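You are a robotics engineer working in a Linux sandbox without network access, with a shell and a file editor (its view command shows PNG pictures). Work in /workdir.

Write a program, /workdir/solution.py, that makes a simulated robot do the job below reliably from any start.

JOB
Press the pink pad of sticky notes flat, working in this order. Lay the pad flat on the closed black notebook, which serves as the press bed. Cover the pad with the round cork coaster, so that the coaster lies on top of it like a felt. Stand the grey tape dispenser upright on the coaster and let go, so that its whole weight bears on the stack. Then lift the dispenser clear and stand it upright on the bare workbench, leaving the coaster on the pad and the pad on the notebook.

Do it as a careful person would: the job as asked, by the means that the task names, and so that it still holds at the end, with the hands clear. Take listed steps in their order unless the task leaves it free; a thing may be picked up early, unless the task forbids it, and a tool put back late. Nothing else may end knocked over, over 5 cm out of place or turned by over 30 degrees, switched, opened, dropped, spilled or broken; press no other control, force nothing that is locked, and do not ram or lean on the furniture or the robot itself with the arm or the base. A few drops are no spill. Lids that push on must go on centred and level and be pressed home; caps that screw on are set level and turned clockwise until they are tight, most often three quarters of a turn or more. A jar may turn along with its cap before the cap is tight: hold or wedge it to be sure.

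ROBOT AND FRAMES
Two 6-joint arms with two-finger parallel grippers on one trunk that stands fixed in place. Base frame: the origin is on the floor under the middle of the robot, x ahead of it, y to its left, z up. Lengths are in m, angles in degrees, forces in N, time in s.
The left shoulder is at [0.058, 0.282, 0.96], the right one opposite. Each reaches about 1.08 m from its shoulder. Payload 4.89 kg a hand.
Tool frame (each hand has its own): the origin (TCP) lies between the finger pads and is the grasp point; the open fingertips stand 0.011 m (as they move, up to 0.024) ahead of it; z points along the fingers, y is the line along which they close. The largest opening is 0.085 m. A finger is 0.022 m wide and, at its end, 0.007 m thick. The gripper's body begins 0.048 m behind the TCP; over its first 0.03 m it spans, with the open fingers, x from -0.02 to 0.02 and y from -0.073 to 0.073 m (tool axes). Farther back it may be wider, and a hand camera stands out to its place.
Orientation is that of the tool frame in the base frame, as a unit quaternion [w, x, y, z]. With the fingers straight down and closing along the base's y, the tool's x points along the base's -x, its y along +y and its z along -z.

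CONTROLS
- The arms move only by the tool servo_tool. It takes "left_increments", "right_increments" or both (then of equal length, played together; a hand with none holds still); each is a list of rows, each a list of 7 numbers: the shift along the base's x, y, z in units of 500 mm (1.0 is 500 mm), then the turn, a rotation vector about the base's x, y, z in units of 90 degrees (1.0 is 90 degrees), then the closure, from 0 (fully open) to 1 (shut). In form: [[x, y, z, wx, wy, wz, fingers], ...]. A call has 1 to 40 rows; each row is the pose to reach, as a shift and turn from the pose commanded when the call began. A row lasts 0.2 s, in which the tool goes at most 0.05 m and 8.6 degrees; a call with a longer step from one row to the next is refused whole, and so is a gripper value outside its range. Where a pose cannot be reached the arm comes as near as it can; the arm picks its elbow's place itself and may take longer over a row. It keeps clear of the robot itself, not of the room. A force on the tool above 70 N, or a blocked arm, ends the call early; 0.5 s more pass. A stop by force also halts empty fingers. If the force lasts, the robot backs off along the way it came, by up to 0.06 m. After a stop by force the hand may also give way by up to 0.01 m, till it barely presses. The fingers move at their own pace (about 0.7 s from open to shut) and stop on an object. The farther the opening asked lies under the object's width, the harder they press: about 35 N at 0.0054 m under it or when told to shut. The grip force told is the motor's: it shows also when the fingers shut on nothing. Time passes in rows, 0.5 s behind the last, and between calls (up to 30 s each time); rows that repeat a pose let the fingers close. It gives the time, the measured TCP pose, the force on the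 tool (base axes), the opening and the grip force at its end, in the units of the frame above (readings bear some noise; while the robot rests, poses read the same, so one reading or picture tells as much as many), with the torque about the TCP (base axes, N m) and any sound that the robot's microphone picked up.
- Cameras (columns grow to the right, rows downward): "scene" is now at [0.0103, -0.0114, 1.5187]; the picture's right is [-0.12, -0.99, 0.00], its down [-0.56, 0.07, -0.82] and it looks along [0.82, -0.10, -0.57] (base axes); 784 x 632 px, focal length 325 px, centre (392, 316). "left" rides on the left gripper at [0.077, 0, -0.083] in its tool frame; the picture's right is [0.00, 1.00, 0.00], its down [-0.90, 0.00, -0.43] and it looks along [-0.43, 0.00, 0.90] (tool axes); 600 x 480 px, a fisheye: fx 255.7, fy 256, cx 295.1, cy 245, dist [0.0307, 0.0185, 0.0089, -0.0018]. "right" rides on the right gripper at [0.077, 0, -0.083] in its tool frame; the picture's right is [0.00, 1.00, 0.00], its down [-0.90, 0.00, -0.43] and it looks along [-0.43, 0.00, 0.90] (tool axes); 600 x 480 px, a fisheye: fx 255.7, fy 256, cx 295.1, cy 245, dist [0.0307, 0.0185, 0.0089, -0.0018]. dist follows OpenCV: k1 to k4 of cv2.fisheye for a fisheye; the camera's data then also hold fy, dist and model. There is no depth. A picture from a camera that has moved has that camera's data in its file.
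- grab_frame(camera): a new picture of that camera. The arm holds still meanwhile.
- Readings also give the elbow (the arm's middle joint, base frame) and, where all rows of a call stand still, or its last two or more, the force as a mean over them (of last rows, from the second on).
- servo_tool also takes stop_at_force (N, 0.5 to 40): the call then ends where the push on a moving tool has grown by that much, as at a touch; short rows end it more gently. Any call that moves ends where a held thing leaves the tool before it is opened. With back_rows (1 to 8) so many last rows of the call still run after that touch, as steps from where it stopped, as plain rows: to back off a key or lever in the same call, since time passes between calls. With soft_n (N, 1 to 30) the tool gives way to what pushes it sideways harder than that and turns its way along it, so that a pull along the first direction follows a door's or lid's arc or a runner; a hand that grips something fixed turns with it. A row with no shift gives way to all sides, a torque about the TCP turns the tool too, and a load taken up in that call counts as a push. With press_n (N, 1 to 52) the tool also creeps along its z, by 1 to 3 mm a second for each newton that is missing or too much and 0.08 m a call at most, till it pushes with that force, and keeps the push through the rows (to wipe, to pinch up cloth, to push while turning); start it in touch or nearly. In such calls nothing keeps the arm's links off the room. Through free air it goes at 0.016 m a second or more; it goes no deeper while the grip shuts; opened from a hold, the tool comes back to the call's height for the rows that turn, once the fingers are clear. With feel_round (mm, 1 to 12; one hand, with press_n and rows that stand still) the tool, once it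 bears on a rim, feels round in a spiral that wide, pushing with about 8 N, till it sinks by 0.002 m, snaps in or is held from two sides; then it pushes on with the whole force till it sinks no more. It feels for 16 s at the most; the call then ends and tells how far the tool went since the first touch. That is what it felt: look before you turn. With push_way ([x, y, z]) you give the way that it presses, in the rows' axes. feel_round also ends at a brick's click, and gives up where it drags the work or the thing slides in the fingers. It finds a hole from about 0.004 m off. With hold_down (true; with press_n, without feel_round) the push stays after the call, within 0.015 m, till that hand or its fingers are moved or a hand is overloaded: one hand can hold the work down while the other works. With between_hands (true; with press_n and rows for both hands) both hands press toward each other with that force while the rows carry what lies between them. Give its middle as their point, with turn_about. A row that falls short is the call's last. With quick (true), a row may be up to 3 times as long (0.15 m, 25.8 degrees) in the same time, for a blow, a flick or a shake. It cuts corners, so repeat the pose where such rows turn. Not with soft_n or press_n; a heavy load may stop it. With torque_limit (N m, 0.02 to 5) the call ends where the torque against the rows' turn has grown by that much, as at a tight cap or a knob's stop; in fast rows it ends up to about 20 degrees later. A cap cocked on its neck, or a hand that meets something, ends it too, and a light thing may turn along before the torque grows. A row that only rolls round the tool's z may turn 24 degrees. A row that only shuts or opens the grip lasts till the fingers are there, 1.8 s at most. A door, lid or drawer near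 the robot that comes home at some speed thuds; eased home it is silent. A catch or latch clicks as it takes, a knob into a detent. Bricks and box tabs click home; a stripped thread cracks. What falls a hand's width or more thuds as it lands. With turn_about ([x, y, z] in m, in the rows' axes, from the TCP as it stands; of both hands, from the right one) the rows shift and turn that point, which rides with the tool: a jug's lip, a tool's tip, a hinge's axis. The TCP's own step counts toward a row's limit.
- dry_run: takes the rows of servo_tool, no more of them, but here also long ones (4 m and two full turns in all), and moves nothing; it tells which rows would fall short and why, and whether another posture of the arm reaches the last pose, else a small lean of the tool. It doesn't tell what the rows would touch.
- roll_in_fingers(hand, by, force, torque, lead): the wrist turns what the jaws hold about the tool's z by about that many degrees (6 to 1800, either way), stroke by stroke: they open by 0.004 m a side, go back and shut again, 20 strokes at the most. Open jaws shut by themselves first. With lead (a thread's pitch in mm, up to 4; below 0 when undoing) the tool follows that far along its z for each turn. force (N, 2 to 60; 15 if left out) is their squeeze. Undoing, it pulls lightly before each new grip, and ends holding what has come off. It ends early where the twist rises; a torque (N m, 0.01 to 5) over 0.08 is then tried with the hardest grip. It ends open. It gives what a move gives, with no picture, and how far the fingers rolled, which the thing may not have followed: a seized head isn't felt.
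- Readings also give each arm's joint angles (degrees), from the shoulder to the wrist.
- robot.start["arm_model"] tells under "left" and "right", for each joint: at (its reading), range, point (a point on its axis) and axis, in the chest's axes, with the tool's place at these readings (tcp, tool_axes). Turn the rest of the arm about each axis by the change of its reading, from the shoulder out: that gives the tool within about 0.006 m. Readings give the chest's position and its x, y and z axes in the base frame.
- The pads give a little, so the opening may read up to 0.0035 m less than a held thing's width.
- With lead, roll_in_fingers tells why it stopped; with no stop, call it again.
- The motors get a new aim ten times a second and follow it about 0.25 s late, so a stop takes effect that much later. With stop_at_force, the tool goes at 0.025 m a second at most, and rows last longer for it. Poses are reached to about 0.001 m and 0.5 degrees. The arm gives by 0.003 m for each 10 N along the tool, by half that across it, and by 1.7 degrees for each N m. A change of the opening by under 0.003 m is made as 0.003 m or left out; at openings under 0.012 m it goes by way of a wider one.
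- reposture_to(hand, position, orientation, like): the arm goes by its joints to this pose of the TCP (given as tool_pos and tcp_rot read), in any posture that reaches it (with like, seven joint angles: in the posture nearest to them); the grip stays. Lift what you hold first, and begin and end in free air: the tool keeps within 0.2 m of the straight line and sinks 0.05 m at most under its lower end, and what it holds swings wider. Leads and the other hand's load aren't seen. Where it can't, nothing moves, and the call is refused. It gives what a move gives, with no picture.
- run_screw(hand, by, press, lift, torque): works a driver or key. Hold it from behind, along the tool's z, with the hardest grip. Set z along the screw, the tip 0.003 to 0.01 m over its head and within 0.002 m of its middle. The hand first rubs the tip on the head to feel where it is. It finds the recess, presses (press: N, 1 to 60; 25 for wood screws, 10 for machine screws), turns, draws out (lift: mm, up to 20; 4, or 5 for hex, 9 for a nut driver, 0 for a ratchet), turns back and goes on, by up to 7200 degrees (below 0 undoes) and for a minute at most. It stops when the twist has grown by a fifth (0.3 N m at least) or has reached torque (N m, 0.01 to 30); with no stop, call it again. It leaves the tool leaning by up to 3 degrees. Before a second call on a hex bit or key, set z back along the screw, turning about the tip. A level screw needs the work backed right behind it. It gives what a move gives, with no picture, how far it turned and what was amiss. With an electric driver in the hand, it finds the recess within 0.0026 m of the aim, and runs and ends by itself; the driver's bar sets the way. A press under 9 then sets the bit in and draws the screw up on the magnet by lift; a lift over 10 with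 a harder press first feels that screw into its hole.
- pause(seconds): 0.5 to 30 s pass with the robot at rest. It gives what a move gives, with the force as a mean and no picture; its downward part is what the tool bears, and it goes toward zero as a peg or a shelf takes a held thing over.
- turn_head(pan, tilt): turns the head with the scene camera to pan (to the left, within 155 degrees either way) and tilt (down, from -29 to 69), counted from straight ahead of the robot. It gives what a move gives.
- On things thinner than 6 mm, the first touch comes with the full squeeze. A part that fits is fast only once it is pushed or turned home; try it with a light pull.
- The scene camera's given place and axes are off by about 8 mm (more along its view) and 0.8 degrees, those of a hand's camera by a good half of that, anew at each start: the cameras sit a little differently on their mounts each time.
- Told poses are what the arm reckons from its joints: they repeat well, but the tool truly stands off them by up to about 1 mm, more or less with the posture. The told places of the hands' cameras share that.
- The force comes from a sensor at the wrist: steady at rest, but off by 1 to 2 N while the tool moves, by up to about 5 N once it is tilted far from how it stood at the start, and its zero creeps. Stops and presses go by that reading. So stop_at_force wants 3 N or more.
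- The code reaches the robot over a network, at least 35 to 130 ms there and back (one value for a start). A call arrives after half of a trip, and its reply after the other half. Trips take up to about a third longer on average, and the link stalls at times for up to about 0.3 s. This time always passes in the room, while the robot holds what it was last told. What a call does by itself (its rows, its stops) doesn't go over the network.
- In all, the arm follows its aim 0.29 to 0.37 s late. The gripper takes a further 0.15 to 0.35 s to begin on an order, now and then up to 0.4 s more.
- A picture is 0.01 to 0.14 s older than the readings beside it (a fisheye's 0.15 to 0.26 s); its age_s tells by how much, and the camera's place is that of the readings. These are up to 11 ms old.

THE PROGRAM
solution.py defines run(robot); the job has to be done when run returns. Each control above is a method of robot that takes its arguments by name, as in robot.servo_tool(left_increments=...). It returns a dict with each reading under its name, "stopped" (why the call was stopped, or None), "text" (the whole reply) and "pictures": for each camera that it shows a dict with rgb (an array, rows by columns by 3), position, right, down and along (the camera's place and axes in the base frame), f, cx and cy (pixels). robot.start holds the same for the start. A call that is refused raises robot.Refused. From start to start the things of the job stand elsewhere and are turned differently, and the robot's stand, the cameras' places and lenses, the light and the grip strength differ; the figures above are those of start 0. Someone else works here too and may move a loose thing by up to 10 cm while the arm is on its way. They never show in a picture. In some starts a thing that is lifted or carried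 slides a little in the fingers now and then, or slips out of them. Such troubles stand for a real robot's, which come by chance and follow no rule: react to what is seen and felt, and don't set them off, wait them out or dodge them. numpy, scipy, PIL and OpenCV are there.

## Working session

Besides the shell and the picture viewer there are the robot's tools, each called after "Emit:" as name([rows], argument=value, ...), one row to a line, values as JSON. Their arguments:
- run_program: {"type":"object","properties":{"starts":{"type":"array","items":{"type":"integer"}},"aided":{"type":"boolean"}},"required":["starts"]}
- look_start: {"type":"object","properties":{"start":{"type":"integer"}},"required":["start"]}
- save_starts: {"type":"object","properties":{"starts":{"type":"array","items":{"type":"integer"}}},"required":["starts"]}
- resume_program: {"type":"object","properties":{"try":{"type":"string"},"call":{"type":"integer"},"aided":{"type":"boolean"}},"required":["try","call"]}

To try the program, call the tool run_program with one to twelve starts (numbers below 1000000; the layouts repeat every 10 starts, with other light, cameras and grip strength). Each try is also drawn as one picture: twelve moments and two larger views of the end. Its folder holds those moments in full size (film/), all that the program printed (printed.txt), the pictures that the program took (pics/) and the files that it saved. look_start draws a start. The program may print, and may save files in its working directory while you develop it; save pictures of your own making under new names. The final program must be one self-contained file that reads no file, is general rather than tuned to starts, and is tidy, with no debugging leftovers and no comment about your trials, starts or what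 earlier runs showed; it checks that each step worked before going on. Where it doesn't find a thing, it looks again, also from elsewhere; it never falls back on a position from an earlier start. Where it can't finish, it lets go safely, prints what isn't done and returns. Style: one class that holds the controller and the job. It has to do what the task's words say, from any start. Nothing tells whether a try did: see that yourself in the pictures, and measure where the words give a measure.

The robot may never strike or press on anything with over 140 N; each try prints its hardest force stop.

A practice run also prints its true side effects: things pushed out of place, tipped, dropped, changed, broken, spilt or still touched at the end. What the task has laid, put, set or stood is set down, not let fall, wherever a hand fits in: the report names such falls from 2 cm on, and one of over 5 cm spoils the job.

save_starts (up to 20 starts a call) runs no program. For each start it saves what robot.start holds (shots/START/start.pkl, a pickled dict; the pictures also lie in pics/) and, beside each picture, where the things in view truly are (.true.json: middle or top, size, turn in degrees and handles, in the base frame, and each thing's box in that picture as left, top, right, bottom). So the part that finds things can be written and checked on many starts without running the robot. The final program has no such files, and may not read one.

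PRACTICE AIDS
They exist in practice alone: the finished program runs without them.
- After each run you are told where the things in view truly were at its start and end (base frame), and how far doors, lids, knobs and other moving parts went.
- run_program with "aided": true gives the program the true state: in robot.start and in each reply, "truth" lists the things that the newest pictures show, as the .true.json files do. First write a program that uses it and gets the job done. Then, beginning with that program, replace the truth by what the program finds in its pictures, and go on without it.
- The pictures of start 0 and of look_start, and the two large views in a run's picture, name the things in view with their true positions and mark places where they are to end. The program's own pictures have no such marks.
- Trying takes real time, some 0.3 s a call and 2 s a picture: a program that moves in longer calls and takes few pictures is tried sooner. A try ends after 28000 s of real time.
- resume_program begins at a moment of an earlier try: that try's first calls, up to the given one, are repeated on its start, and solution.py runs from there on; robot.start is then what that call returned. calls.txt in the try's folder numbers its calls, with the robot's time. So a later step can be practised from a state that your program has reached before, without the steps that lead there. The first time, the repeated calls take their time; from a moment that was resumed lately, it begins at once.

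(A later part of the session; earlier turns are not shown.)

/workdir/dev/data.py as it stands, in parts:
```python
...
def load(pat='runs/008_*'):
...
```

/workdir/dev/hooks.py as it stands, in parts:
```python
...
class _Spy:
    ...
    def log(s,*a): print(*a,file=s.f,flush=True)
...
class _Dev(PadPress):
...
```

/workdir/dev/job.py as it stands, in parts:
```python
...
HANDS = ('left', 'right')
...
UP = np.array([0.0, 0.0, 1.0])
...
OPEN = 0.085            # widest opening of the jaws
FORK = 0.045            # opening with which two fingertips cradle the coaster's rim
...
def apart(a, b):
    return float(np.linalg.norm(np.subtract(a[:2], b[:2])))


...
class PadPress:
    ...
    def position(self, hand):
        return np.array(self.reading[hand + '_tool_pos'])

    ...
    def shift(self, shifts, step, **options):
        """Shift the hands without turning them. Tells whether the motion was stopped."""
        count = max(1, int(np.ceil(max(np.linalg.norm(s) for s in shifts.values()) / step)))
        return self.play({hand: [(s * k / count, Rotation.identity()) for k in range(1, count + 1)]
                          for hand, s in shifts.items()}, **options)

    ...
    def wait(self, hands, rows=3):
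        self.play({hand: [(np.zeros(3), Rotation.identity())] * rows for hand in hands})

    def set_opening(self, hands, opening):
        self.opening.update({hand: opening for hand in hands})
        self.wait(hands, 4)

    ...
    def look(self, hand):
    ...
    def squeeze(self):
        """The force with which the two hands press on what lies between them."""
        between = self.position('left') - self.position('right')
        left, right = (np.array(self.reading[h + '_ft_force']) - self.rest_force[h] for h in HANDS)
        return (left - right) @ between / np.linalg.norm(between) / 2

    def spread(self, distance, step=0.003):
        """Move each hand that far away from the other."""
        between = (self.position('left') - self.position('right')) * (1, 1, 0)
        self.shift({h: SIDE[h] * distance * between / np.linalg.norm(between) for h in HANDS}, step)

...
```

```bash
cd /workdir && sed -n '/>> cover_pad/,$p' runs/012_start3/log.txt | cut -c1-260 | head -120
```

```text
>> cover_pad
>> calibrate left
 42 74s servo r14 [0.5001, -0.5003, 0.9791] F[0.5, 0.5, -0.2] w0.0852 g0.0  
 43 79s servo l20 [0.7148, -0.1729, 0.919] F[-0.4, -0.7, 0.2] w0.0852 g0.0  
 44 pic left
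      see pad [ 0.717 -0.17  72.08 ] foot 0.772 score 1.00 n 72 err 1.9 4.2 0.1
 45 83s servo l14 [0.7137, -0.1665, 0.9496] F[-0.5, 0.0, 0.2] w0.0852 g0.0  
 46 pic left
      see pad [ 0.713 -0.172 71.914] foot 0.772 score 1.00 n 72 err -1.7 1.6 -0.1
 47 87s servo l14 [0.7346, -0.1521, 0.9096] F[-0.5, -0.2, 0.3] w0.0852 g0.1  
 48 88s servo l3 [0.7355, -0.1524, 0.8897] F[-0.4, -0.1, -0.1] w0.0852 g0.1  
 49 pic left
      see pad [ 0.715 -0.176 72.075] foot 0.772 score 1.00 n 72 err -0.1 -2.2 0.1
   mount [ 0.8  2.5  4.8 -1.5 -3.  -0.3]
 50 89s servo l1 [0.7353, -0.1523, 0.9096] F[-0.2, 0.1, 0.0] w0.0852 g0.1  
 51 93s servo l14 [0.8551, 0.2909, 0.9494] F[-0.3, -0.7, -0.3] w0.0852 g0.1  
 52 pic left
      see coaster [0.803 0.297 0.006] foot 0.759 score 0.98 n 72 err 1.7 -1.6 -0.0
>> push_coaster
 53 97s servo l14 [0.8188, 0.3576, 0.91] F[-0.5, -0.7, -0.3] w0.0852 g0.0  
 54 99s servo l7 [0.8181, 0.3577, 0.8049] F[-0.7, -0.3, -0.1] w0.0852 g0.0  
 55 pic left
      see coaster [0.802 0.299 0.   ] foot 0.759 score 0.97 n 72 err 1.0 -0.5 0.0
 56 102s servo l4 [0.8181, 0.3577, 0.805] F[-0.8, -0.5, 0.1] w0.0453 g0.1  
 57 105s servo l10 [0.8187, 0.3578, 0.7823] F[-0.1, -0.3, 0.5] w0.0453 g0.1  stopped in row 10 (left hand): TOUCH; th
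 58 106s servo l1 [0.8188, 0.3577, 0.7833] F[-0.2, 0.1, -0.3] w0.0453 g0.1  
 59 111s servo l24 [0.7881, 0.2434, 0.7834] F[-0.2, 0.4, 0.0] w0.0453 g0.0  
      TRUTH coaster [0.774, 0.19, 0.763] -35.0 tilt 0
 60 112s servo l2 [0.7902, 0.2505, 0.7832] F[-0.3, -0.4, 0.0] w0.0453 g0.1  
 61 114s servo l6 [0.7901, 0.2508, 0.9092] F[-0.1, -0.1, -0.7] w0.0453 g0.1  
 62 118s servo l15 [0.8313, 0.1723, 0.9494] F[-0.2, -0.1, -0.1] w0.0852 g0.0  
 63 pic left
      see coaster [0.776 0.189 0.   ] foot 0.759 score 0.98 n 72 err 2.0 -0.8 0.0
>> clasp_coaster -25
 64 123s servo l20 [0.8026, 0.2466, 0.9099] F[-0.2, -0.3, 0.4] w0.0852 g0.0 r20 [0.7493, 0.1324, 0.9096] F[0.5, -0.3, 0.0] w0.0852 g0.1  
 65 125s servo l7 [0.8023, 0.2456, 0.8055] F[0.5, -0.3, -0.1] w0.0852 g0.0 r7 [0.7499, 0.1327, 0.8056] F[-0.2, -0.4, -0.4] w0.0852 g0.0  
 66 pic left
      see coaster [ 0.774  0.187 -0.006] foot 0.759 score 0.64 n 28 err -0.3 -2.5 -0.0
 67 128s servo l4 [0.8023, 0.2456, 0.8055] F[0.1, -0.1, -0.2] w0.0453 g0.0 r4 [0.7499, 0.1327, 0.8055] F[-0.3, -0.5, -0.2] w0.0453 g0.1  
 68 131s servo l10 [0.8024, 0.2455, 0.7825] F[0.1, -0.4, 1.8] w0.0453 g0.2  stopped in row 10 (left hand): TOUCH; th
 69 132s servo l1 [0.8021, 0.2455, 0.7834] F[0.9, -0.7, -0.3] w0.0453 g0.0  
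 70 134s servo r10 [0.7499, 0.1328, 0.782] F[0.3, 0.5, 0.9] w0.0453 g0.0  stopped in row 10 (right hand): TOUCH; t
 71 135s servo r1 [0.7501, 0.1324, 0.7832] F[0.0, 0.2, 0.0] w0.0453 g0.0  
 72 137s servo l3 [0.8021, 0.2455, 0.7835] F[0.6, -0.9, 0.0] w0.0453 g0.1 r3 [0.7502, 0.1325, 0.7831] F[0.0, 0.2, -0.3] w0.0453 g0.0  
 73 138s servo l3 [0.8001, 0.2403, 0.7837] F[1.2, 3.0, 0.1] w0.0453 g0.1 r3 [0.7523, 0.1382, 0.783] F[-1.9, -3.5, -0.3] w0.0453 g0.3  
 74 140s servo l3 [0.8001, 0.2402, 0.7837] F[0.9, 3.2, 0.2] w0.0453 g0.0 r3 [0.7522, 0.1383, 0.7829] F[-1.7, -3.6, -0.2] w0.0453 g0.6  
 75 141s servo l1 [0.8001, 0.2402, 0.7837] F[1.1, 3.0, 0.3] w0.0453 g0.1 r1 [0.7522, 0.1383, 0.7828] F[-1.9, -3.7, -0.3] w0.0453 g0.1  
 76 142s servo l3 [0.8001, 0.2402, 0.7837] F[1.0, 2.8, 0.1] w0.0453 g0.0 r3 [0.7522, 0.1382, 0.7828] F[-1.8, -3.6, -0.2] w0.0453 g0.1  
 77 143s servo l1 [0.7999, 0.2402, 0.784] F[1.9, 4.7, 0.1] w0.0453 g0.1 r1 [0.7523, 0.1385, 0.7826] F[-2.5, -5.1, -0.5] w0.0453 g0.1  
 78 144s servo l3 [0.7998, 0.2401, 0.7841] F[2.0, 4.6, -0.1] w0.0453 g0.2 r3 [0.7521, 0.1386, 0.7826] F[-2.6, -5.1, -0.6] w0.0453 g0.0  
>> carry [ 0.71637608 -0.17301793 72.01962329] 0
 79 146s servo l3 [0.7999, 0.2398, 0.799] F[2.1, 4.0, -0.5] w0.0453 g0.1 r3 [0.7525, 0.1384, 0.7969] F[-2.1, -4.4, -1.6] w0.0453 g0.0  
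      TRUTH coaster [0.774, 0.189, 0.778] -34.0 tilt 1
 80 147s servo l3 [0.7999, 0.2398, 0.7991] F[1.9, 4.0, -0.5] w0.0453 g0.1 r3 [0.7525, 0.1384, 0.797] F[-2.1, -4.1, -1.5] w0.0453 g0.0  
 81 153s servo l26 [0.7393, -0.1244, 0.8155] F[0.0, -0.3, 0.3] w0.0453 g0.1 r26 [0.6934, -0.2226, 0.8149] F[0.1, -0.4, 0.6] w0.0453 g0.0  
      TRUTH coaster [0.731, -0.052, 0.763] -31.0 tilt 0
 82 155s servo l3 [0.7393, -0.1242, 0.8155] F[0.0, -0.5, 0.2] w0.0453 g0.0 r3 [0.6935, -0.2225, 0.8148] F[0.2, -0.2, 0.8] w0.0453 g0.0  
!! carry RuntimeError('the coaster slipped on the way')
!! cover_pad RuntimeError('the coaster slipped on the way')
>> recover
 83 156s servo l3 [0.7393, -0.1242, 0.8155] F[-0.1, -0.1, 0.2] w0.0453 g0.0 r3 [0.6935, -0.2225, 0.8148] F[0.0, 0.0, 0.5] w0.0453 g0.0  
 84 158s servo l4 [0.7436, -0.1149, 0.8155] F[-0.1, -0.4, -0.4] w0.0453 g0.1 r4 [0.6895, -0.2311, 0.8147] F[-0.2, -0.4, -0.7] w0.0453 g0.0  
 85 159s servo l4 [0.7433, -0.1149, 0.9091] F[0.2, -0.1, -0.3] w0.0453 g0.1 r4 [0.6891, -0.2314, 0.9098] F[0.4, -0.1, -0.4] w0.0453 g0.1  
>> weigh_down
 86 162s servo r11 [0.5001, -0.4998, 0.9794] F[0.1, -0.4, -0.5] w0.0852 g0.0  
 87 166s servo l17 [0.7183, 0.3261, 0.9496] F[-0.4, -0.7, -0.4] w0.0852 g0.0  
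 88 pic left
      see dispenser [  0.661   0.332 111.055] foot 0.759 score 0.96 n 71 err 0.7 5.0 1.1
>> grasp left dispenser -68.94512334985153 0.0 0.035 0.045
 89 170s servo l11 [0.6605, 0.332, 0.9094] F[-0.1, 0.0, 0.2] w0.0852 g0.0  
 90 171s servo l4 [0.6608, 0.3318, 0.8619] F[0.1, 0.4, -0.3] w0.0852 g0.0  
 91 pic left
      see dispenser [  0.658   0.335 110.744] foot 0.759 score 0.92 n 72 err -2.3 7.9 0.7
 92 173s servo l3 [0.6575, 0.335, 0.8609] F[0.4, -0.4, 0.3] w0.0852 g0.0  
 93 177s servo l17 [0.6574, 0.3347, 0.7943] F[0.2, -0.5, -0.1] w0.0852 g0.1  
 94 179s servo l4 [0.6577, 0.3349, 0.7945] F[-0.4, -0.8, -0.2] w0.0579 g32.8 T[0.29, -0.04, -0.08] 
>> carry [ 7.16100000e-01 -1.73250000e-01  3.34450914e-04]
 95 180s servo l3 [0.6576, 0.335, 0.8097] F[-0.2, 0.1, -6.3] w0.0579 g32.7 T[0.02, -0.02, 0.0] 
      TRUTH tape dispenser [0.66, 0.327, 0.811] -69.0 tilt 0
 96 188s servo l36 [0.716, -0.1729, 0.8322] F[0.1, 1.1, -5.6] w0.0579 g32.5 T[0.07, -0.09, 0.07] 
      TRUTH sticky notes [0.702, -0.367, 0.778] -26.0 tilt 0
      TRUTH notebook [0.718, -0.396, 0.766] -114.0 tilt 0
      TRUTH coaster [0.759, -0.276, 0.774] -29.0 tilt 13
      TRUTH tape dispenser [0.712, -0.163, 0.817] -69.0 tilt 0
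>> set_down
 97 191s servo l9 [0.7164, -0.1731, 0.8159] F[-0.2, 0.7, -6.1] w0.0579 g32.9 T[0.02, -0.09, 0.05] 
      TRUTH sticky notes [0.702, -0.369, 0.778] -26.0 tilt 0
      TRUTH coaster [0.759, -0.277, 0.765] -29.0 tilt 3
      TRUTH tape dispenser [0.712, -0.163, 0.8] -69.0 tilt 0
 98 193s servo l17 [0.7167, -0.1729, 0.8118] F[-0.6, 0.2, -5.0] w0.0579 g32.5 T[0.03, -0.15, 0.04] stopped in row 5 (left hand): TOUCH; the
      TRUTH coaster [0.759, -0.277, 0.763] -30.0 tilt 0
      TRUTH tape dispenser [0.712, -0.163, 0.796] -69.0 tilt 0
 99 195s servo l4 [0.7158, -0.1731, 0.8118] F[-0.6, -0.1, 0.4] w0.0852 g0.0  
100 197s servo l4 [0.716, -0.1734, 0.9094] F[-0.4, -0.4, -0.7] w0.0852 g0.0  
101 201s pause  
102 203s servo l6 [0.7119, -0.1692, 0.9493] F[0.2, -0.2, -0.2] w0.0852 g0.0  
103 pic left
      see dispenser [  0.707  -0.161 111.525] foot 0.788 score 0.83 n 49 err -4.6 2.3 0.5
>> put_away
104 207s servo l15 [0.7065, 0.328, 0.9794] F[-0.4, -0.6, 0.0] w0.0852 g0.0  
105 pic left
106 211s servo l15 [0.7142, -0.167, 0.9499] F[-0.5, -0.2, -0.2] w0.0852 g0.0  
107 pic left
      see dispenser [  0.708  -0.16  111.669] foot 0.788 score 0.83 n 50 err -3.7 2.6 0.7
>> grasp left dispenser -68.33118743992799 0.0 0.035 0.045
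108 213s servo l6 [0.7089, -0.1602, 0.9092] F[0.0, -0.7, 0.2] w0.0852 g0.0  
109 215s servo l3 [0.7078, -0.1602, 0.8905] F[0.2, 0.0, 0.5] w0.0852 g0.1  
110 pic left
      see dispenser [  0.704  -0.141 111.357] foot 0.788 score 0.74 n 32 err -8.3 22.4 0.4
!! grasp RuntimeError('the dispenser has been moved')
!! put_away RuntimeError('the dispenser has been moved')
>> recover
111 216s servo l1 [0.7079, -0.1605, 0.9094] F[-0.6, -0.9, -0.3] w0.0852 g0.1  
>> put_away
112 220s servo l15 [0.7072, 0.3282, 0.9796] F[0.0, -0.5, -0.2] w0.0852 g0.0  
113 pic left
114 224s servo l15 [0.7224, -0.1564, 0.9494] F[0.5, 0.0, 0.4] w0.0852 g0.0  
115 pic left
      see dispenser [  0.701  -0.139 111.926] foot 0.788 score 0.82 n 49 err -10.8 24.2 0.9
>> grasp left dispenser -68.07355526884501 0.0 0.035 0.045
```

View /workdir/runs/012_start3/film.png

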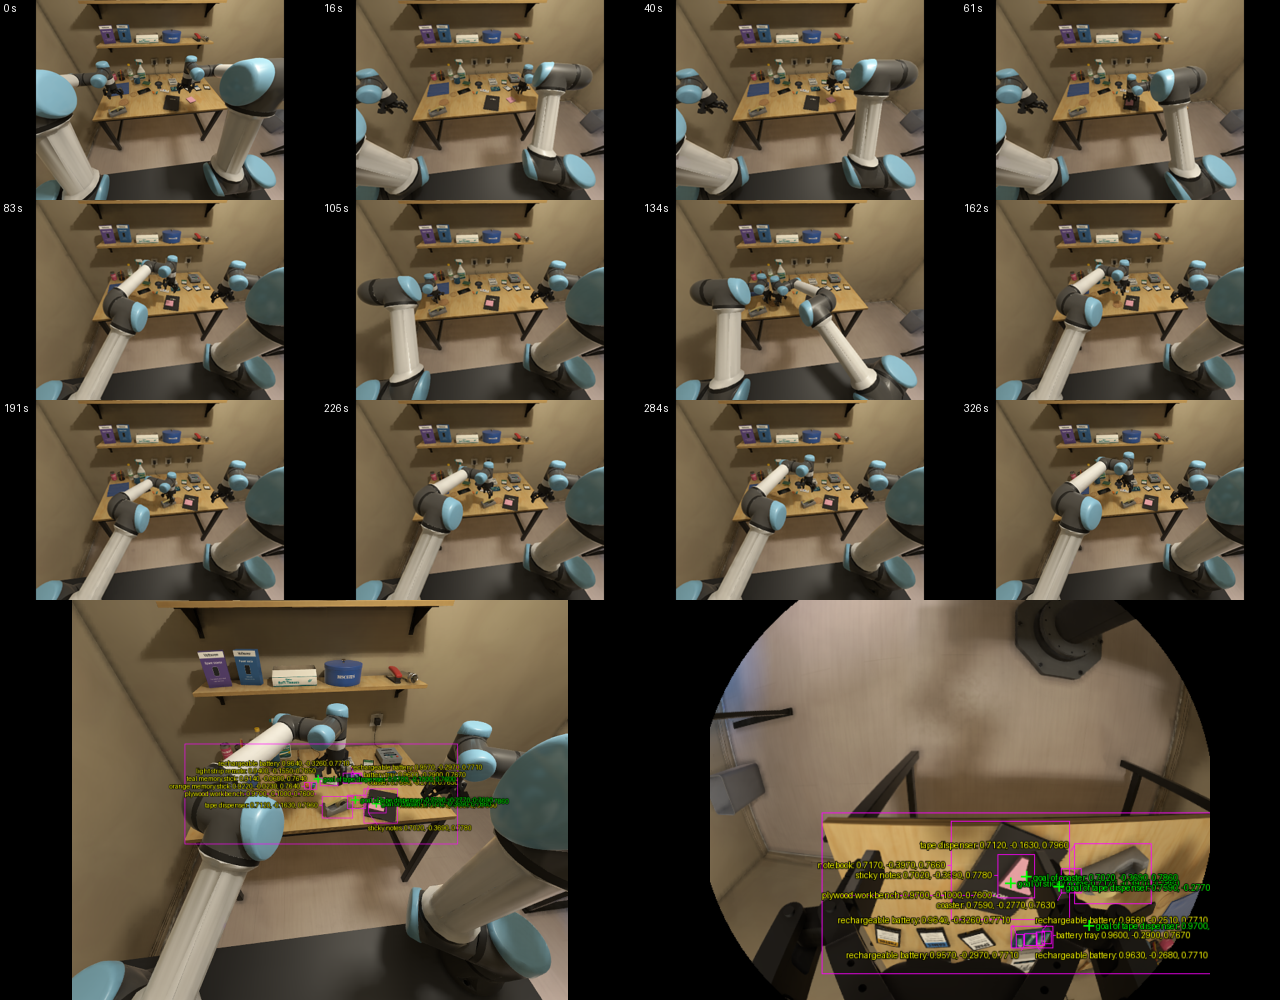

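```bash
cd /workdir && cat dev/t7.py; sed -n 1,200p runs/012_start3/calls.txt | sed -n '76,84p' | cut -c1-300; ls runs/012_start3; for s in 1 2 4; do grep -n -A12 '>> clasp' runs/012_start$s/log.txt | tail -0; grep -A8 '>> carry' runs/012_start$s/log.txt | grep ' r[0-9]* \[' | grep ' l[0-9]* \[' | cut -c1-200; echo; done
```

```text
import sys,time,ast,glob; sys.path.insert(0,'dev')
import pickle
from job import *
class R: pass
def restore(run,n):
    L=pickle.load(open(glob.glob(f'runs/{run}')[0]+'/log.pkl','rb'))
    r=R(); r.start=pickle.load(open('shots/0/start.pkl','rb')); j=PadPress(r)
    for e in L:
        if e['n']>n: break
        e['pic']['rgb']=cv2.imdecode(e['pic']['png'],1)
        j.reading=e['reading']; j.mount=e['mount']; j.bench=e['bench'] or .76; j.place=e['place']; j.foot=e['foot']; j.held=e['held']
        r.grab_frame=lambda camera:{'pictures':{camera:e['pic']}}
        v=j.look(e['hand']); last=e
    return j,v,last
if __name__=='__main__':
  ims=[]
  for run,i,n in ast.literal_eval(sys.argv[1]):
    j,v,e=restore(run,i)
    c=np.zeros(v['rgb'].shape,np.float32)
    for m,col in (('pad',(255,0,255)),('coaster',(0,128,255)),('dispenser',(0,255,0)),('notebook',(255,100,0)),('bare',(70,70,70))): c+=v[m][...,None]*np.array(col,np.float32)
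    c*=(0.4+0.6*v['valid'])[...,None]
    rgb=v['rgb'][:,:,::-1].copy(); x=j.locate(v,n,j.place[n],.16)
    print(run,i,j.match(v,n,j.foot[n],j.place[n],.16),x and (x['place'],len(x['edge']['z'])))
    if x:
        for q in j.project(v,at_height(x['place'][:2]+outline(n)[0]@axes_at(x['place'][2]),x['foot']+MARK[n][3])): cv2.circle(rgb,tuple(q.round().astype(int)),1,(0,0,255),-1)
    ims.append(np.vstack([rgb,np.clip(c,0,255).astype(np.uint8)]))
  cv2.imwrite('dev/a.png',np.hstack(ims))
76 142.0 s servo_tool
77 143.0 s servo_tool
78 144.4 s servo_tool
79 145.8 s servo_tool
80 147.2 s servo_tool
81 153.2 s servo_tool
82 154.6 s servo_tool
83 156.0 s servo_tool
84 157.6 s servo_tool
calls.txt
film
film.png
log.pkl
log.txt
pics
printed.txt
solution.py
 70 121s servo l3 [0.7112, 0.3088, 0.7979] F[0.8, 4.6, -0.6] w0.0456 g0.8 r3 [0.7017, 0.2, 0.7972] F[-1.3, -4.9, -0.7] w0.0456 g1.2  
 71 122s servo l3 [0.7114, 0.3084, 0.7981] F[0.6, 5.3, -0.2] w0.0456 g0.7 r3 [0.7019, 0.1998, 0.7971] F[-1.1, -5.5, -0.6] w0.0456 g0.8  
 72 126s servo l14 [0.7466, 0.1178, 0.8152] F[0.2, 4.6, 0.3] w0.046 g1.3 r14 [0.7373, 0.0091, 0.814] F[-0.4, -5.1, -0.6] w0.0456 g1.2  
 73 127s servo l3 [0.7468, 0.1178, 0.8148] F[0.8, 5.0, -0.4] w0.046 g1.2 r3 [0.7372, 0.0091, 0.8137] F[-0.7, -5.0, -0.5] w0.0456 g0.9  
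 74 129s servo l9 [0.7478, 0.1181, 0.8056] F[0.8, 3.8, 0.1] w0.0456 g1.0 r9 [0.7383, 0.0092, 0.805] F[-1.1, -4.1, -0.3] w0.0456 g1.3  stopped in row 8 (left hand): TOUCH; the

 78 128s servo l3 [0.7499, 0.1475, 0.7979] F[0.2, 5.0, -0.6] w0.0456 g0.2 r3 [0.7498, 0.038, 0.799] F[0.5, -5.1, -0.3] w0.0456 g0.1  
 79 130s servo l3 [0.7498, 0.1479, 0.798] F[0.5, 5.6, -0.2] w0.0456 g0.8 r3 [0.7499, 0.0385, 0.7991] F[-0.1, -5.2, -0.2] w0.0452 g0.3  
 80 133s servo l15 [0.7394, -0.0507, 0.8147] F[0.6, 5.2, 0.1] w0.0456 g0.9 r15 [0.7397, -0.16, 0.8159] F[-0.1, -4.1, 0.6] w0.0456 g1.0  
 81 135s servo l3 [0.7395, -0.0504, 0.8148] F[1.0, 6.0, -0.5] w0.0456 g0.8 r3 [0.7399, -0.1597, 0.816] F[0.1, -4.3, 0.7] w0.0456 g0.8  
 82 137s servo l9 [0.7401, -0.0506, 0.8052] F[0.3, 3.5, -0.9] w0.0456 g1.3 r9 [0.7401, -0.1598, 0.8062] F[0.1, -3.1, 0.3] w0.0456 g1.3  stopped in row 8 (right hand): TOUCH; th

 77 123s servo l3 [0.8046, 0.2545, 0.7986] F[4.2, 5.5, -0.5] w0.0456 g0.9 r3 [0.7277, 0.1773, 0.7976] F[-4.6, -5.4, -0.8] w0.0456 g0.8  
 78 124s servo l3 [0.8046, 0.2544, 0.7985] F[4.1, 5.4, -0.2] w0.0456 g1.1 r3 [0.7277, 0.1773, 0.7977] F[-4.2, -5.6, -0.7] w0.0456 g1.0  
 79 128s servo l16 [0.7894, 0.044, 0.8149] F[4.3, 5.4, -0.4] w0.0459 g1.6 r16 [0.7123, -0.0335, 0.8146] F[-5.3, -4.0, 0.3] w0.0456 g1.5  
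 80 129s servo l3 [0.7894, 0.044, 0.8149] F[4.5, 5.3, -0.8] w0.0459 g0.7 r3 [0.7123, -0.0335, 0.8146] F[-5.2, -4.1, 0.0] w0.0456 g1.3  
 81 132s servo l9 [0.7897, 0.0441, 0.806] F[2.9, 3.7, -0.7] w0.0456 g0.8 r9 [0.7124, -0.0335, 0.8054] F[-3.3, -2.6, 0.3] w0.0453 g0.8  stopped in row 7 (right hand): TOUCH; th
```

```bash
cd /workdir && cat > dev/exp1.py <<'EOF'

def run(robot):
    robot.start.setdefault('arm_model', pickle.load(open('/workdir/shots/0/start.pkl','rb'))['arm_model'])
    spy=_Spy(robot); j=_Dev(spy)
    j.opening={h:FORK for h in HANDS}
    d=np.array([0.716-0.776,-0.173-0.189,0])
    j.shift({h:UP*0.017 for h in HANDS},0.006)
    for k in range(12):
        j.shift({h:d/12 for h in HANDS},0.005,stop_at_force=4)
EOF
cat dev/job.py dev/hooks.py dev/exp1.py > solution.py
```

```text
(no output)
```

Emit:
resume_program(try="012_start3", call=80, aided=true)

```text
start 3: the program ran to its end; ended at 175 s after 13 calls; force stops 0; side effects: none; picture: runs/013_start3/film.png
truly, at the start (base frame, m): sticky notes middle [0.753, -0.415, 0.765], turned 21.0 degrees; notebook middle [0.735, -0.201, 0.766], turned -108.0 degrees; coaster middle [0.801, 0.299, 0.763], turned -36.0 degrees; tape dispenser middle [0.66, 0.327, 0.796], turned -70.0 degrees; plywood workbench top [0.97, -0.1, 0.76], turned 180.0 degrees; remote dim key middle [0.932, -0.188, 0.771], slid to -0.0 (shut 0.0, open 0.002); rechargeable battery middle [0.957, -0.297, 0.771], turned -12.0 degrees; rechargeable battery middle [0.956, -0.251, 0.771], turned -176.0 degrees; rechargeable battery middle [0.963, -0.268, 0.771], turned -177.0 degrees; battery tray middle [0.96, -0.29, 0.767], turned 180.0 degrees; rechargeable battery middle [0.964, -0.326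, 0.771], turned -167.0 degrees; remote colour key middle [0.945, -0.157, 0.771], slid to -0.0 (shut 0.0, open 0.002); light strip remote middle [0.94, -0.155, 0.765], turned 180.0 degrees; remote power key middle [0.957, -0.127, 0.771], slid to -0.0 (shut 0.0, open 0.002); spare drive middle [0.959, -0.443, 0.763], turned 22.0 degrees; teal memory stick middle [0.914, -0.06, 0.764], turned -108.0 degrees
truly, at the end (base frame, m): sticky notes middle [0.715, -0.174, 0.778], turned -18.0 degrees; notebook middle [0.735, -0.201, 0.766], turned -108.0 degrees; coaster middle [0.762, 0.117, 0.763], turned -37.0 degrees; tape dispenser middle [0.66, 0.327, 0.796], turned -70.0 degrees; teal memory stick middle [0.914, -0.06, 0.764], turned -108.0 degrees; remote dim key middle [0.932, -0.188, 0.771], slid to -0.0 (shut 0.0, open 0.002); light strip remote middle [0.94, -0.155, 0.765], turned 180.0 degrees; remote colour key middle [0.945, -0.157, 0.771], slid to -0.0 (shut 0.0, open 0.002); orange memory stick middle [0.922, -0.023, 0.764], turned -76.0 degrees; rechargeable battery middle [0.956, -0.251, 0.771], turned -176.0 degrees; rechargeable battery middle [0.963, -0.268, 0.771], turned -177.0 degrees; rechargeable battery middle [0.957, -0.297, 0.771], turned -12.0 degrees; battery tray middle [0.96, -0.29, 0.767], turned 180.0 degrees; rechargeable battery middle [0.964, -0.326, 0.771], turned -167.0 degrees; mobile phone middle [0.965, 0.087, 0.764], turned -156.0 degrees; wireless charging pad middle [1.072, -0.1, 0.764], turned 180.0 degrees
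truly, parts that move: remote dim key slides from 0 (shut) to 2 (open) mm: -0 at the start, -0 to -0 on the way, -0 at the end; remote colour key slides from 0 (shut) to 2 (open) mm: -0 at the start, -0 to -0 on the way, -0 at the end; remote power key slides from 0 (shut) to 2 (open) mm: -0 at the start, -0 to -0 on the way, -0 at the end; copier power key slides from 0 (shut) to 2 (open) mm: -0 at the start, -0 to -0 on the way, -0 at the end
```

```bash
cd /workdir && cat runs/013_start3/log.txt | cut -c1-300
```

```text
  1 149s servo l3 [0.8006, 0.2396, 0.8159] F[2.8, 5.2, -0.5] w0.0453 g0.0 r3 [0.7532, 0.1387, 0.8144] F[-2.9, -6.0, -1.4] w0.0453 g0.0  
      TRUTH coaster [0.775, 0.19, 0.795] -34.0 tilt 1
  2 151s servo l7 [0.7947, 0.2099, 0.8161] F[3.2, 5.4, -0.5] w0.0453 g0.0 r7 [0.747, 0.1088, 0.8144] F[-2.1, -5.5, -0.1] w0.0453 g0.0  
      TRUTH coaster [0.769, 0.159, 0.794] -34.0 tilt 2
  3 153s servo l7 [0.7902, 0.1795, 0.8158] F[2.3, 4.6, 0.4] w0.0453 g0.0 r7 [0.7426, 0.0785, 0.8144] F[-2.4, -4.2, -0.1] w0.0453 g0.1  
      TRUTH coaster [0.765, 0.129, 0.793] -34.0 tilt 4
  4 155s servo l7 [0.7838, 0.1476, 0.8155] F[0.1, -0.1, 0.2] w0.0453 g0.2 r7 [0.7381, 0.0497, 0.8152] F[-0.4, -0.2, -0.9] w0.0453 g0.1  
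      TRUTH coaster [0.762, 0.117, 0.763] -37.0 tilt 0
  5 157s servo l7 [0.779, 0.1169, 0.8154] F[-0.1, -0.1, 0.6] w0.0453 g0.1 r7 [0.7334, 0.0191, 0.8147] F[0.1, -0.5, -0.7] w0.0453 g0.0  
  6 160s servo l7 [0.7742, 0.0869, 0.8154] F[0.5, 0.2, 0.2] w0.0453 g0.1 r7 [0.7282, -0.0109, 0.8152] F[0.5, -0.1, -0.5] w0.0453 g0.0  
  7 162s servo l7 [0.7689, 0.0568, 0.8157] F[-0.3, -0.3, 0.3] w0.0453 g0.0 r7 [0.7233, -0.041, 0.815] F[-0.6, 0.2, -0.2] w0.0453 g0.1  
  8 164s servo l7 [0.764, 0.0268, 0.8154] F[0.0, -0.4, 0.1] w0.0453 g0.1 r7 [0.7181, -0.0713, 0.815] F[0.0, -0.3, -0.7] w0.0453 g0.1  
  9 166s servo l7 [0.7592, -0.0038, 0.8153] F[-0.7, -0.1, -0.4] w0.0453 g0.0 r7 [0.7132, -0.1017, 0.8154] F[-0.2, 0.4, -0.6] w0.0453 g0.0  
 10 168s servo l7 [0.754, -0.0339, 0.8154] F[-0.4, 0.0, 0.1] w0.0453 g0.1 r7 [0.7083, -0.1319, 0.8152] F[-0.5, -0.2, -0.5] w0.0453 g0.1  
 11 170s servo l7 [0.7486, -0.0639, 0.8158] F[0.1, -0.3, 0.2] w0.0453 g0.0 r7 [0.7033, -0.1618, 0.8151] F[0.2, 0.1, -0.1] w0.0453 g0.0  
 12 173s servo l7 [0.7434, -0.0941, 0.8157] F[0.2, 0.0, -0.5] w0.0453 g0.0 r7 [0.698, -0.1919, 0.8153] F[-0.2, 0.5, -0.3] w0.0453 g0.1  
 13 175s servo l7 [0.7386, -0.1239, 0.8153] F[-0.3, 0.0, 0.1] w0.0453 g0.1 r7 [0.693, -0.2223, 0.815] F[0.6, 0.0, -0.7] w0.0453 g0.1  
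```

```bash
cd /workdir && cat > dev/exp1.py <<'EOF'

def run(robot):
    robot.start.setdefault('arm_model', pickle.load(open('/workdir/shots/0/start.pkl','rb'))['arm_model'])
    spy=_Spy(robot); j=_Dev(spy)
    j.opening={h:FORK for h in HANDS}
    j.wait(HANDS)
    j.rest_force = {h: np.array(j.reading[h + '_ft_force']) for h in HANDS}
    print(j.reading['pictures'].keys())
    def st(t): spy.log('   ',t,'squeeze %.1f rim %.1f'%(j.squeeze(),500*apart(j.position('left'),j.position('right'))),j.reading['left_torque'],j.reading['right_torque'])
    j.spread(-0.0065); j.wait(HANDS); st('touch')
    for o in (0.0415,0.038,0.0345):
        j.set_opening(HANDS,o); j.wait(HANDS); st(o)
        if j.squeeze()>10: break
    j.shift({h:UP*0.015 for h in HANDS},0.006); st('up')
    d=np.array([0.716-0.776,-0.173-0.189,0])*0.5
    for k in range(8):
        j.shift({h:d*(-1)**k for h in HANDS},0.015); st(k)
    spy.log(spy.truth['coaster'])
EOF
cat dev/job.py dev/hooks.py dev/exp1.py > solution.py
```

```text
(no output)
```

Emit:
resume_program(try="012_start3", call=71, aided=true)

```text
start 3: the program ran to its end; ended at 179 s after 18 calls; force stops 0; side effects: coaster is still touched; picture: runs/014_start3/film.png
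truly, at the start (base frame, m): sticky notes middle [0.753, -0.415, 0.765], turned 21.0 degrees; notebook middle [0.735, -0.201, 0.766], turned -108.0 degrees; coaster middle [0.801, 0.299, 0.763], turned -36.0 degrees; tape dispenser middle [0.66, 0.327, 0.796], turned -70.0 degrees; plywood workbench top [0.97, -0.1, 0.76], turned 180.0 degrees; remote dim key middle [0.932, -0.188, 0.771], slid to -0.0 (shut 0.0, open 0.002); rechargeable battery middle [0.957, -0.297, 0.771], turned -12.0 degrees; rechargeable battery middle [0.956, -0.251, 0.771], turned -176.0 degrees; rechargeable battery middle [0.963, -0.268, 0.771], turned -177.0 degrees; battery tray middle [0.96, -0.29, 0.767], turned 180.0 degrees; rechargeable battery middle [0.964, -0.326, 0.771], turned -167.0 degrees; remote colour key middle [0.945, -0.157, 0.771], slid to -0.0 (shut 0.0, open 0.002); light strip remote middle [0.94, -0.155, 0.765], turned 180.0 degrees; remote power key middle [0.957, -0.127, 0.771], slid to -0.0 (shut 0.0, open 0.002); spare drive middle [0.959, -0.443, 0.763], turned 22.0 degrees; teal memory stick middle [0.914, -0.06, 0.764], turned -108.0 degrees
truly, at the end (base frame, m): sticky notes middle [0.715, -0.174, 0.778], turned -18.0 degrees; notebook middle [0.735, -0.201, 0.766], turned -108.0 degrees; coaster middle [0.776, 0.189, 0.778], turned -35.0 degrees; tape dispenser middle [0.66, 0.327, 0.796], turned -70.0 degrees; mobile phone middle [0.965, 0.087, 0.764], turned -156.0 degrees; orange memory stick middle [0.922, -0.023, 0.764], turned -76.0 degrees; teal memory stick middle [0.914, -0.06, 0.764], turned -108.0 degrees; microfibre cloth middle [1.043, 0.395, 0.763], its own corners [[1.149, 0.53, 0.763], [0.911, 0.501, 0.763], [0.936, 0.26, 0.764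], [1.179, 0.288, 0.764]], 100% lying open; light strip remote middle [0.94, -0.155, 0.765], turned 180.0 degrees; remote colour key middle [0.945, -0.157, 0.771], slid to -0.0 (shut 0.0, open 0.002); sponge middle [1.1, 0.055, 0.776]; mug middle [1.14, 0.18, 0.807], turned 160.0 degrees; remote dim key middle [0.932, -0.188, 0.771], slid to -0.0 (shut 0.0, open 0.002); wireless charging pad middle [1.072, -0.1, 0.764], turned 180.0 degrees; rechargeable battery middle [0.956, -0.251, 0.771], turned -176.0 degrees
truly, parts that move: remote dim key slides from 0 (shut) to 2 (open) mm: -0 at the start, -0 to -0 on the way, -0 at the end; remote colour key slides from 0 (shut) to 2 (open) mm: -0 at the start, -0 to -0 on the way, -0 at the end; remote power key slides from 0 (shut) to 2 (open) mm: -0 at the start, -0 to -0 on the way, -0 at the end; copier power key slides from 0 (shut) to 2 (open) mm: -0 at the start, -0 to -0 on the way, -0 at the end
dict_keys([])
```

```bash
cd /workdir && cat runs/014_start3/log.txt | cut -c1-300
```

```text
  1 137s servo l3 [0.8022, 0.2455, 0.7836] F[0.6, -0.9, 0.0] w0.0453 g0.0 r3 [0.7501, 0.1326, 0.7832] F[0.0, 0.0, -0.3] w0.0453 g0.0  
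  2 138s servo l3 [0.7999, 0.2403, 0.7838] F[0.6, 1.9, 0.1] w0.0453 g0.2 r3 [0.7525, 0.1379, 0.7832] F[-1.4, -2.5, -0.2] w0.0453 g0.1  
  3 140s servo l3 [0.7999, 0.2402, 0.7838] F[0.5, 2.2, 0.3] w0.0453 g0.1 r3 [0.7524, 0.138, 0.7831] F[-1.2, -2.7, -0.1] w0.0453 g0.7  
    touch squeeze 2.9 rim 56.3 [0.06, -0.12, -0.06] [0.03, 0.01, 0.04]
  4 141s servo l4 [0.8001, 0.24, 0.7841] F[0.6, 2.4, -0.3] w0.0417 g0.8 r4 [0.7524, 0.1381, 0.7831] F[-1.1, -3.4, -0.4] w0.0417 g0.9  
      TRUTH coaster [0.776, 0.189, 0.763] -35.0 tilt 0
  5 143s servo l3 [0.8001, 0.24, 0.7841] F[0.4, 2.8, 0.0] w0.0417 g0.6 r3 [0.7524, 0.1381, 0.7831] F[-1.1, -3.2, -0.5] w0.0417 g0.8  
    0.0415 squeeze 3.3 rim 56.3 [0.11, -0.08, -0.08] [-0.04, -0.03, -0.01]
  6 145s servo l4 [0.8002, 0.2409, 0.784] F[1.7, 3.7, 0.5] w0.0375 g0.1 r4 [0.7521, 0.1374, 0.7831] F[-1.4, -3.6, -0.2] w0.0387 g0.6  
  7 147s servo l3 [0.8002, 0.2409, 0.784] F[1.4, 3.6, 0.4] w0.0375 g0.1 r3 [0.7521, 0.1374, 0.7831] F[-1.5, -3.6, -0.1] w0.0387 g0.4  
    0.038 squeeze 4.2 rim 57.1 [0.13, -0.09, 0.07] [-0.11, 0.03, -0.08]
  8 149s servo l4 [0.8004, 0.2409, 0.7842] F[1.8, 4.4, 0.5] w0.0345 g0.3 r4 [0.7518, 0.1373, 0.7836] F[-2.2, -4.2, 1.4] w0.0348 g0.5  
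  9 150s servo l3 [0.8005, 0.2409, 0.7842] F[2.2, 4.1, 0.5] w0.0345 g0.2 r3 [0.7518, 0.1373, 0.7836] F[-2.1, -4.3, 1.6] w0.0348 g0.4  
    0.0345 squeeze 5.0 rim 57.2 [0.16, -0.06, 0.04] [-0.12, 0.14, -0.02]
 10 152s servo l3 [0.8004, 0.2407, 0.7987] F[1.8, 4.8, -0.5] w0.0345 g0.2 r3 [0.7517, 0.1369, 0.7972] F[-2.5, -4.4, -0.5] w0.0351 g0.7  
      TRUTH coaster [0.776, 0.188, 0.777] -35.0 tilt 1
    up squeeze 5.4 rim 57.3 [0.04, -0.08, 0.01] [-0.11, -0.04, -0.06]
 11 155s servo l13 [0.7707, 0.0604, 0.7987] F[2.6, 4.7, 0.4] w0.0345 g1.3 r13 [0.7221, -0.0434, 0.7978] F[-2.9, -5.4, -0.9] w0.0351 g0.1  
      TRUTH coaster [0.746, 0.008, 0.778] -35.0 tilt 0
    0 squeeze 6.0 rim 57.3 [0.13, 0.0, 0.03] [-0.05, -0.05, -0.03]
 12 158s servo l13 [0.8005, 0.2409, 0.7994] F[1.6, 4.7, -0.2] w0.0345 g1.3 r13 [0.7521, 0.1368, 0.7974] F[-1.9, -5.6, -0.8] w0.0351 g0.1  
      TRUTH coaster [0.776, 0.188, 0.778] -35.0 tilt 1
    1 squeeze 5.7 rim 57.4 [0.05, -0.14, -0.02] [0.06, 0.06, -0.02]
 13 162s servo l13 [0.7707, 0.06, 0.7986] F[2.2, 4.7, -0.6] w0.0345 g0.9 r13 [0.722, -0.0436, 0.7977] F[-2.9, -4.9, -0.6] w0.0351 g0.9  
      TRUTH coaster [0.746, 0.008, 0.777] -35.0 tilt 0
    2 squeeze 5.7 rim 57.2 [0.14, -0.07, 0.01] [-0.13, -0.02, -0.02]
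 14 165s servo l13 [0.8004, 0.2409, 0.7995] F[1.8, 3.6, -0.2] w0.0345 g0.8 r13 [0.7519, 0.137, 0.7972] F[-1.8, -4.5, -1.0] w0.0351 g0.9  
      TRUTH coaster [0.776, 0.188, 0.778] -35.0 tilt 1
    3 squeeze 4.7 rim 57.3 [0.22, -0.12, -0.01] [-0.08, 0.11, -0.01]
 15 168s servo l13 [0.7704, 0.0598, 0.7984] F[2.6, 4.7, -1.0] w0.0345 g1.2 r13 [0.7219, -0.0439, 0.7978] F[-1.7, -4.8, -0.5] w0.0351 g1.7  
      TRUTH coaster [0.746, 0.008, 0.778] -35.0 tilt 0
    4 squeeze 5.5 rim 57.2 [0.07, 0.0, 0.02] [-0.07, 0.17, 0.0]
 16 172s servo l13 [0.8004, 0.2411, 0.7992] F[2.7, 4.8, -0.1] w0.0345 g0.6 r13 [0.7522, 0.1371, 0.7965] F[-3.1, -5.2, -1.1] w0.0351 g0.9  
      TRUTH coaster [0.776, 0.189, 0.777] -35.0 tilt 1
    5 squeeze 6.0 rim 57.3 [0.09, -0.07, 0.02] [-0.05, -0.01, 0.02]
 17 175s servo l13 [0.7707, 0.0606, 0.7988] F[2.4, 4.9, -0.1] w0.0345 g0.2 r13 [0.7223, -0.0435, 0.7976] F[-3.2, -4.4, -0.3] w0.0351 g0.6  
      TRUTH coaster [0.746, 0.008, 0.778] -35.0 tilt 1
    6 squeeze 5.7 rim 57.4 [0.1, -0.12, 0.03] [-0.18, 0.01, 0.04]
 18 179s servo l13 [0.8002, 0.2411, 0.7993] F[2.1, 4.1, 0.0] w0.0345 g1.0 r13 [0.7519, 0.1372, 0.7969] F[-2.6, -5.1, -0.6] w0.0351 g0.8  
      TRUTH coaster [0.776, 0.189, 0.778] -35.0 tilt 2
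    7 squeeze 5.4 rim 57.3 [0.18, -0.13, -0.01] [-0.06, 0.06, 0.02]
{'name': 'coaster', 'centre': [0.776, 0.189, 0.778], 'size': [0.1, 0.1, 0.006], 'yaw': -35.0, 'tilt': 2, 'foot_top_z': [0.773, 0.782]}
```

```bash
cd /workdir && cat > dev/exp1.py <<'EOF'

def run(robot):
    robot.start.setdefault('arm_model', pickle.load(open('/workdir/shots/0/start.pkl','rb'))['arm_model'])
    spy=_Spy(robot); j=_Dev(spy)
    j.opening={'left':FORK,'right':OPEN}
    j.bench=0.76; j.held=('dispenser',['left']); j.wood={'left':np.array([-0.06,-0.56,5.0])}
    j.look('left')
    j.shift({'left':UP*0.035},0.006)
    j.look('left')
    d=np.array([0.005,-0.045,0])
    for k in range(18):
        j.shift({'left':d*(1 if (k//6)%2==0 else -1)},0.012); j.wait(['left'])
        if k%3==2: j.look('left')
    pickle.dump(spy.pics,open('log.pkl','wb'))
EOF
cat dev/job.py dev/hooks.py dev/exp1.py > solution.py
```

```text
(no output)
```

Emit:
resume_program(try="012_start3", call=94, aided=true)

```text
start 3: the program ran to its end; ended at 236 s after 45 calls; force stops 0; side effects: tape dispenser is still touched; picture: runs/015_start3/film.png
truly, at the start (base frame, m): sticky notes middle [0.753, -0.415, 0.765], turned 21.0 degrees; notebook middle [0.735, -0.201, 0.766], turned -108.0 degrees; coaster middle [0.801, 0.299, 0.763], turned -36.0 degrees; tape dispenser middle [0.66, 0.327, 0.796], turned -70.0 degrees; plywood workbench top [0.97, -0.1, 0.76], turned 180.0 degrees; remote dim key middle [0.932, -0.188, 0.771], slid to -0.0 (shut 0.0, open 0.002); rechargeable battery middle [0.957, -0.297, 0.771], turned -12.0 degrees; rechargeable battery middle [0.956, -0.251, 0.771], turned -176.0 degrees; rechargeable battery middle [0.963, -0.268, 0.771], turned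 -177.0 degrees; battery tray middle [0.96, -0.29, 0.767], turned 180.0 degrees; rechargeable battery middle [0.964, -0.326, 0.771], turned -167.0 degrees; remote colour key middle [0.945, -0.157, 0.771], slid to -0.0 (shut 0.0, open 0.002); light strip remote middle [0.94, -0.155, 0.765], turned 180.0 degrees; remote power key middle [0.957, -0.127, 0.771], slid to -0.0 (shut 0.0, open 0.002); spare drive middle [0.959, -0.443, 0.763], turned 22.0 degrees; teal memory stick middle [0.914, -0.06, 0.764], turned -108.0 degrees
truly, at the end (base frame, m): sticky notes middle [0.715, -0.174, 0.778], turned -18.0 degrees; notebook middle [0.735, -0.201, 0.766], turned -108.0 degrees; coaster middle [0.731, -0.052, 0.763], turned -31.0 degrees; tape dispenser middle [0.69, 0.056, 0.815], turned -69.0 degrees; plywood workbench top [0.97, -0.1, 0.76], turned 180.0 degrees; orange memory stick middle [0.922, -0.023, 0.764], turned -76.0 degrees; teal memory stick middle [0.914, -0.06, 0.764], turned -108.0 degrees; mobile phone middle [0.965, 0.087, 0.764], turned -156.0 degrees; remote power key middle [0.957, -0.127, 0.771], slid to -0.0 (shut 0.0, open 0.002); light strip remote middle [0.94, -0.155, 0.765], turned 180.0 degrees; remote colour key middle [0.945, -0.157, 0.771], slid to -0.0 (shut 0.0, open 0.002); sponge middle [1.1, 0.055, 0.776]; rechargeable battery middle [0.956, -0.251, 0.771], turned -176.0 degrees; wireless charging pad middle [1.072, -0.1, 0.764], turned 180.0 degrees; rechargeable battery middle [0.963, -0.268, 0.771], turned -177.0 degrees
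truly, parts that move: remote dim key slides from 0 (shut) to 2 (open) mm: -0 at the start, -0 to -0 on the way, -0 at the end; remote colour key slides from 0 (shut) to 2 (open) mm: -0 at the start, -0 to -0 on the way, -0 at the end; remote power key slides from 0 (shut) to 2 (open) mm: -0 at the start, -0 to -0 on the way, -0 at the end
```

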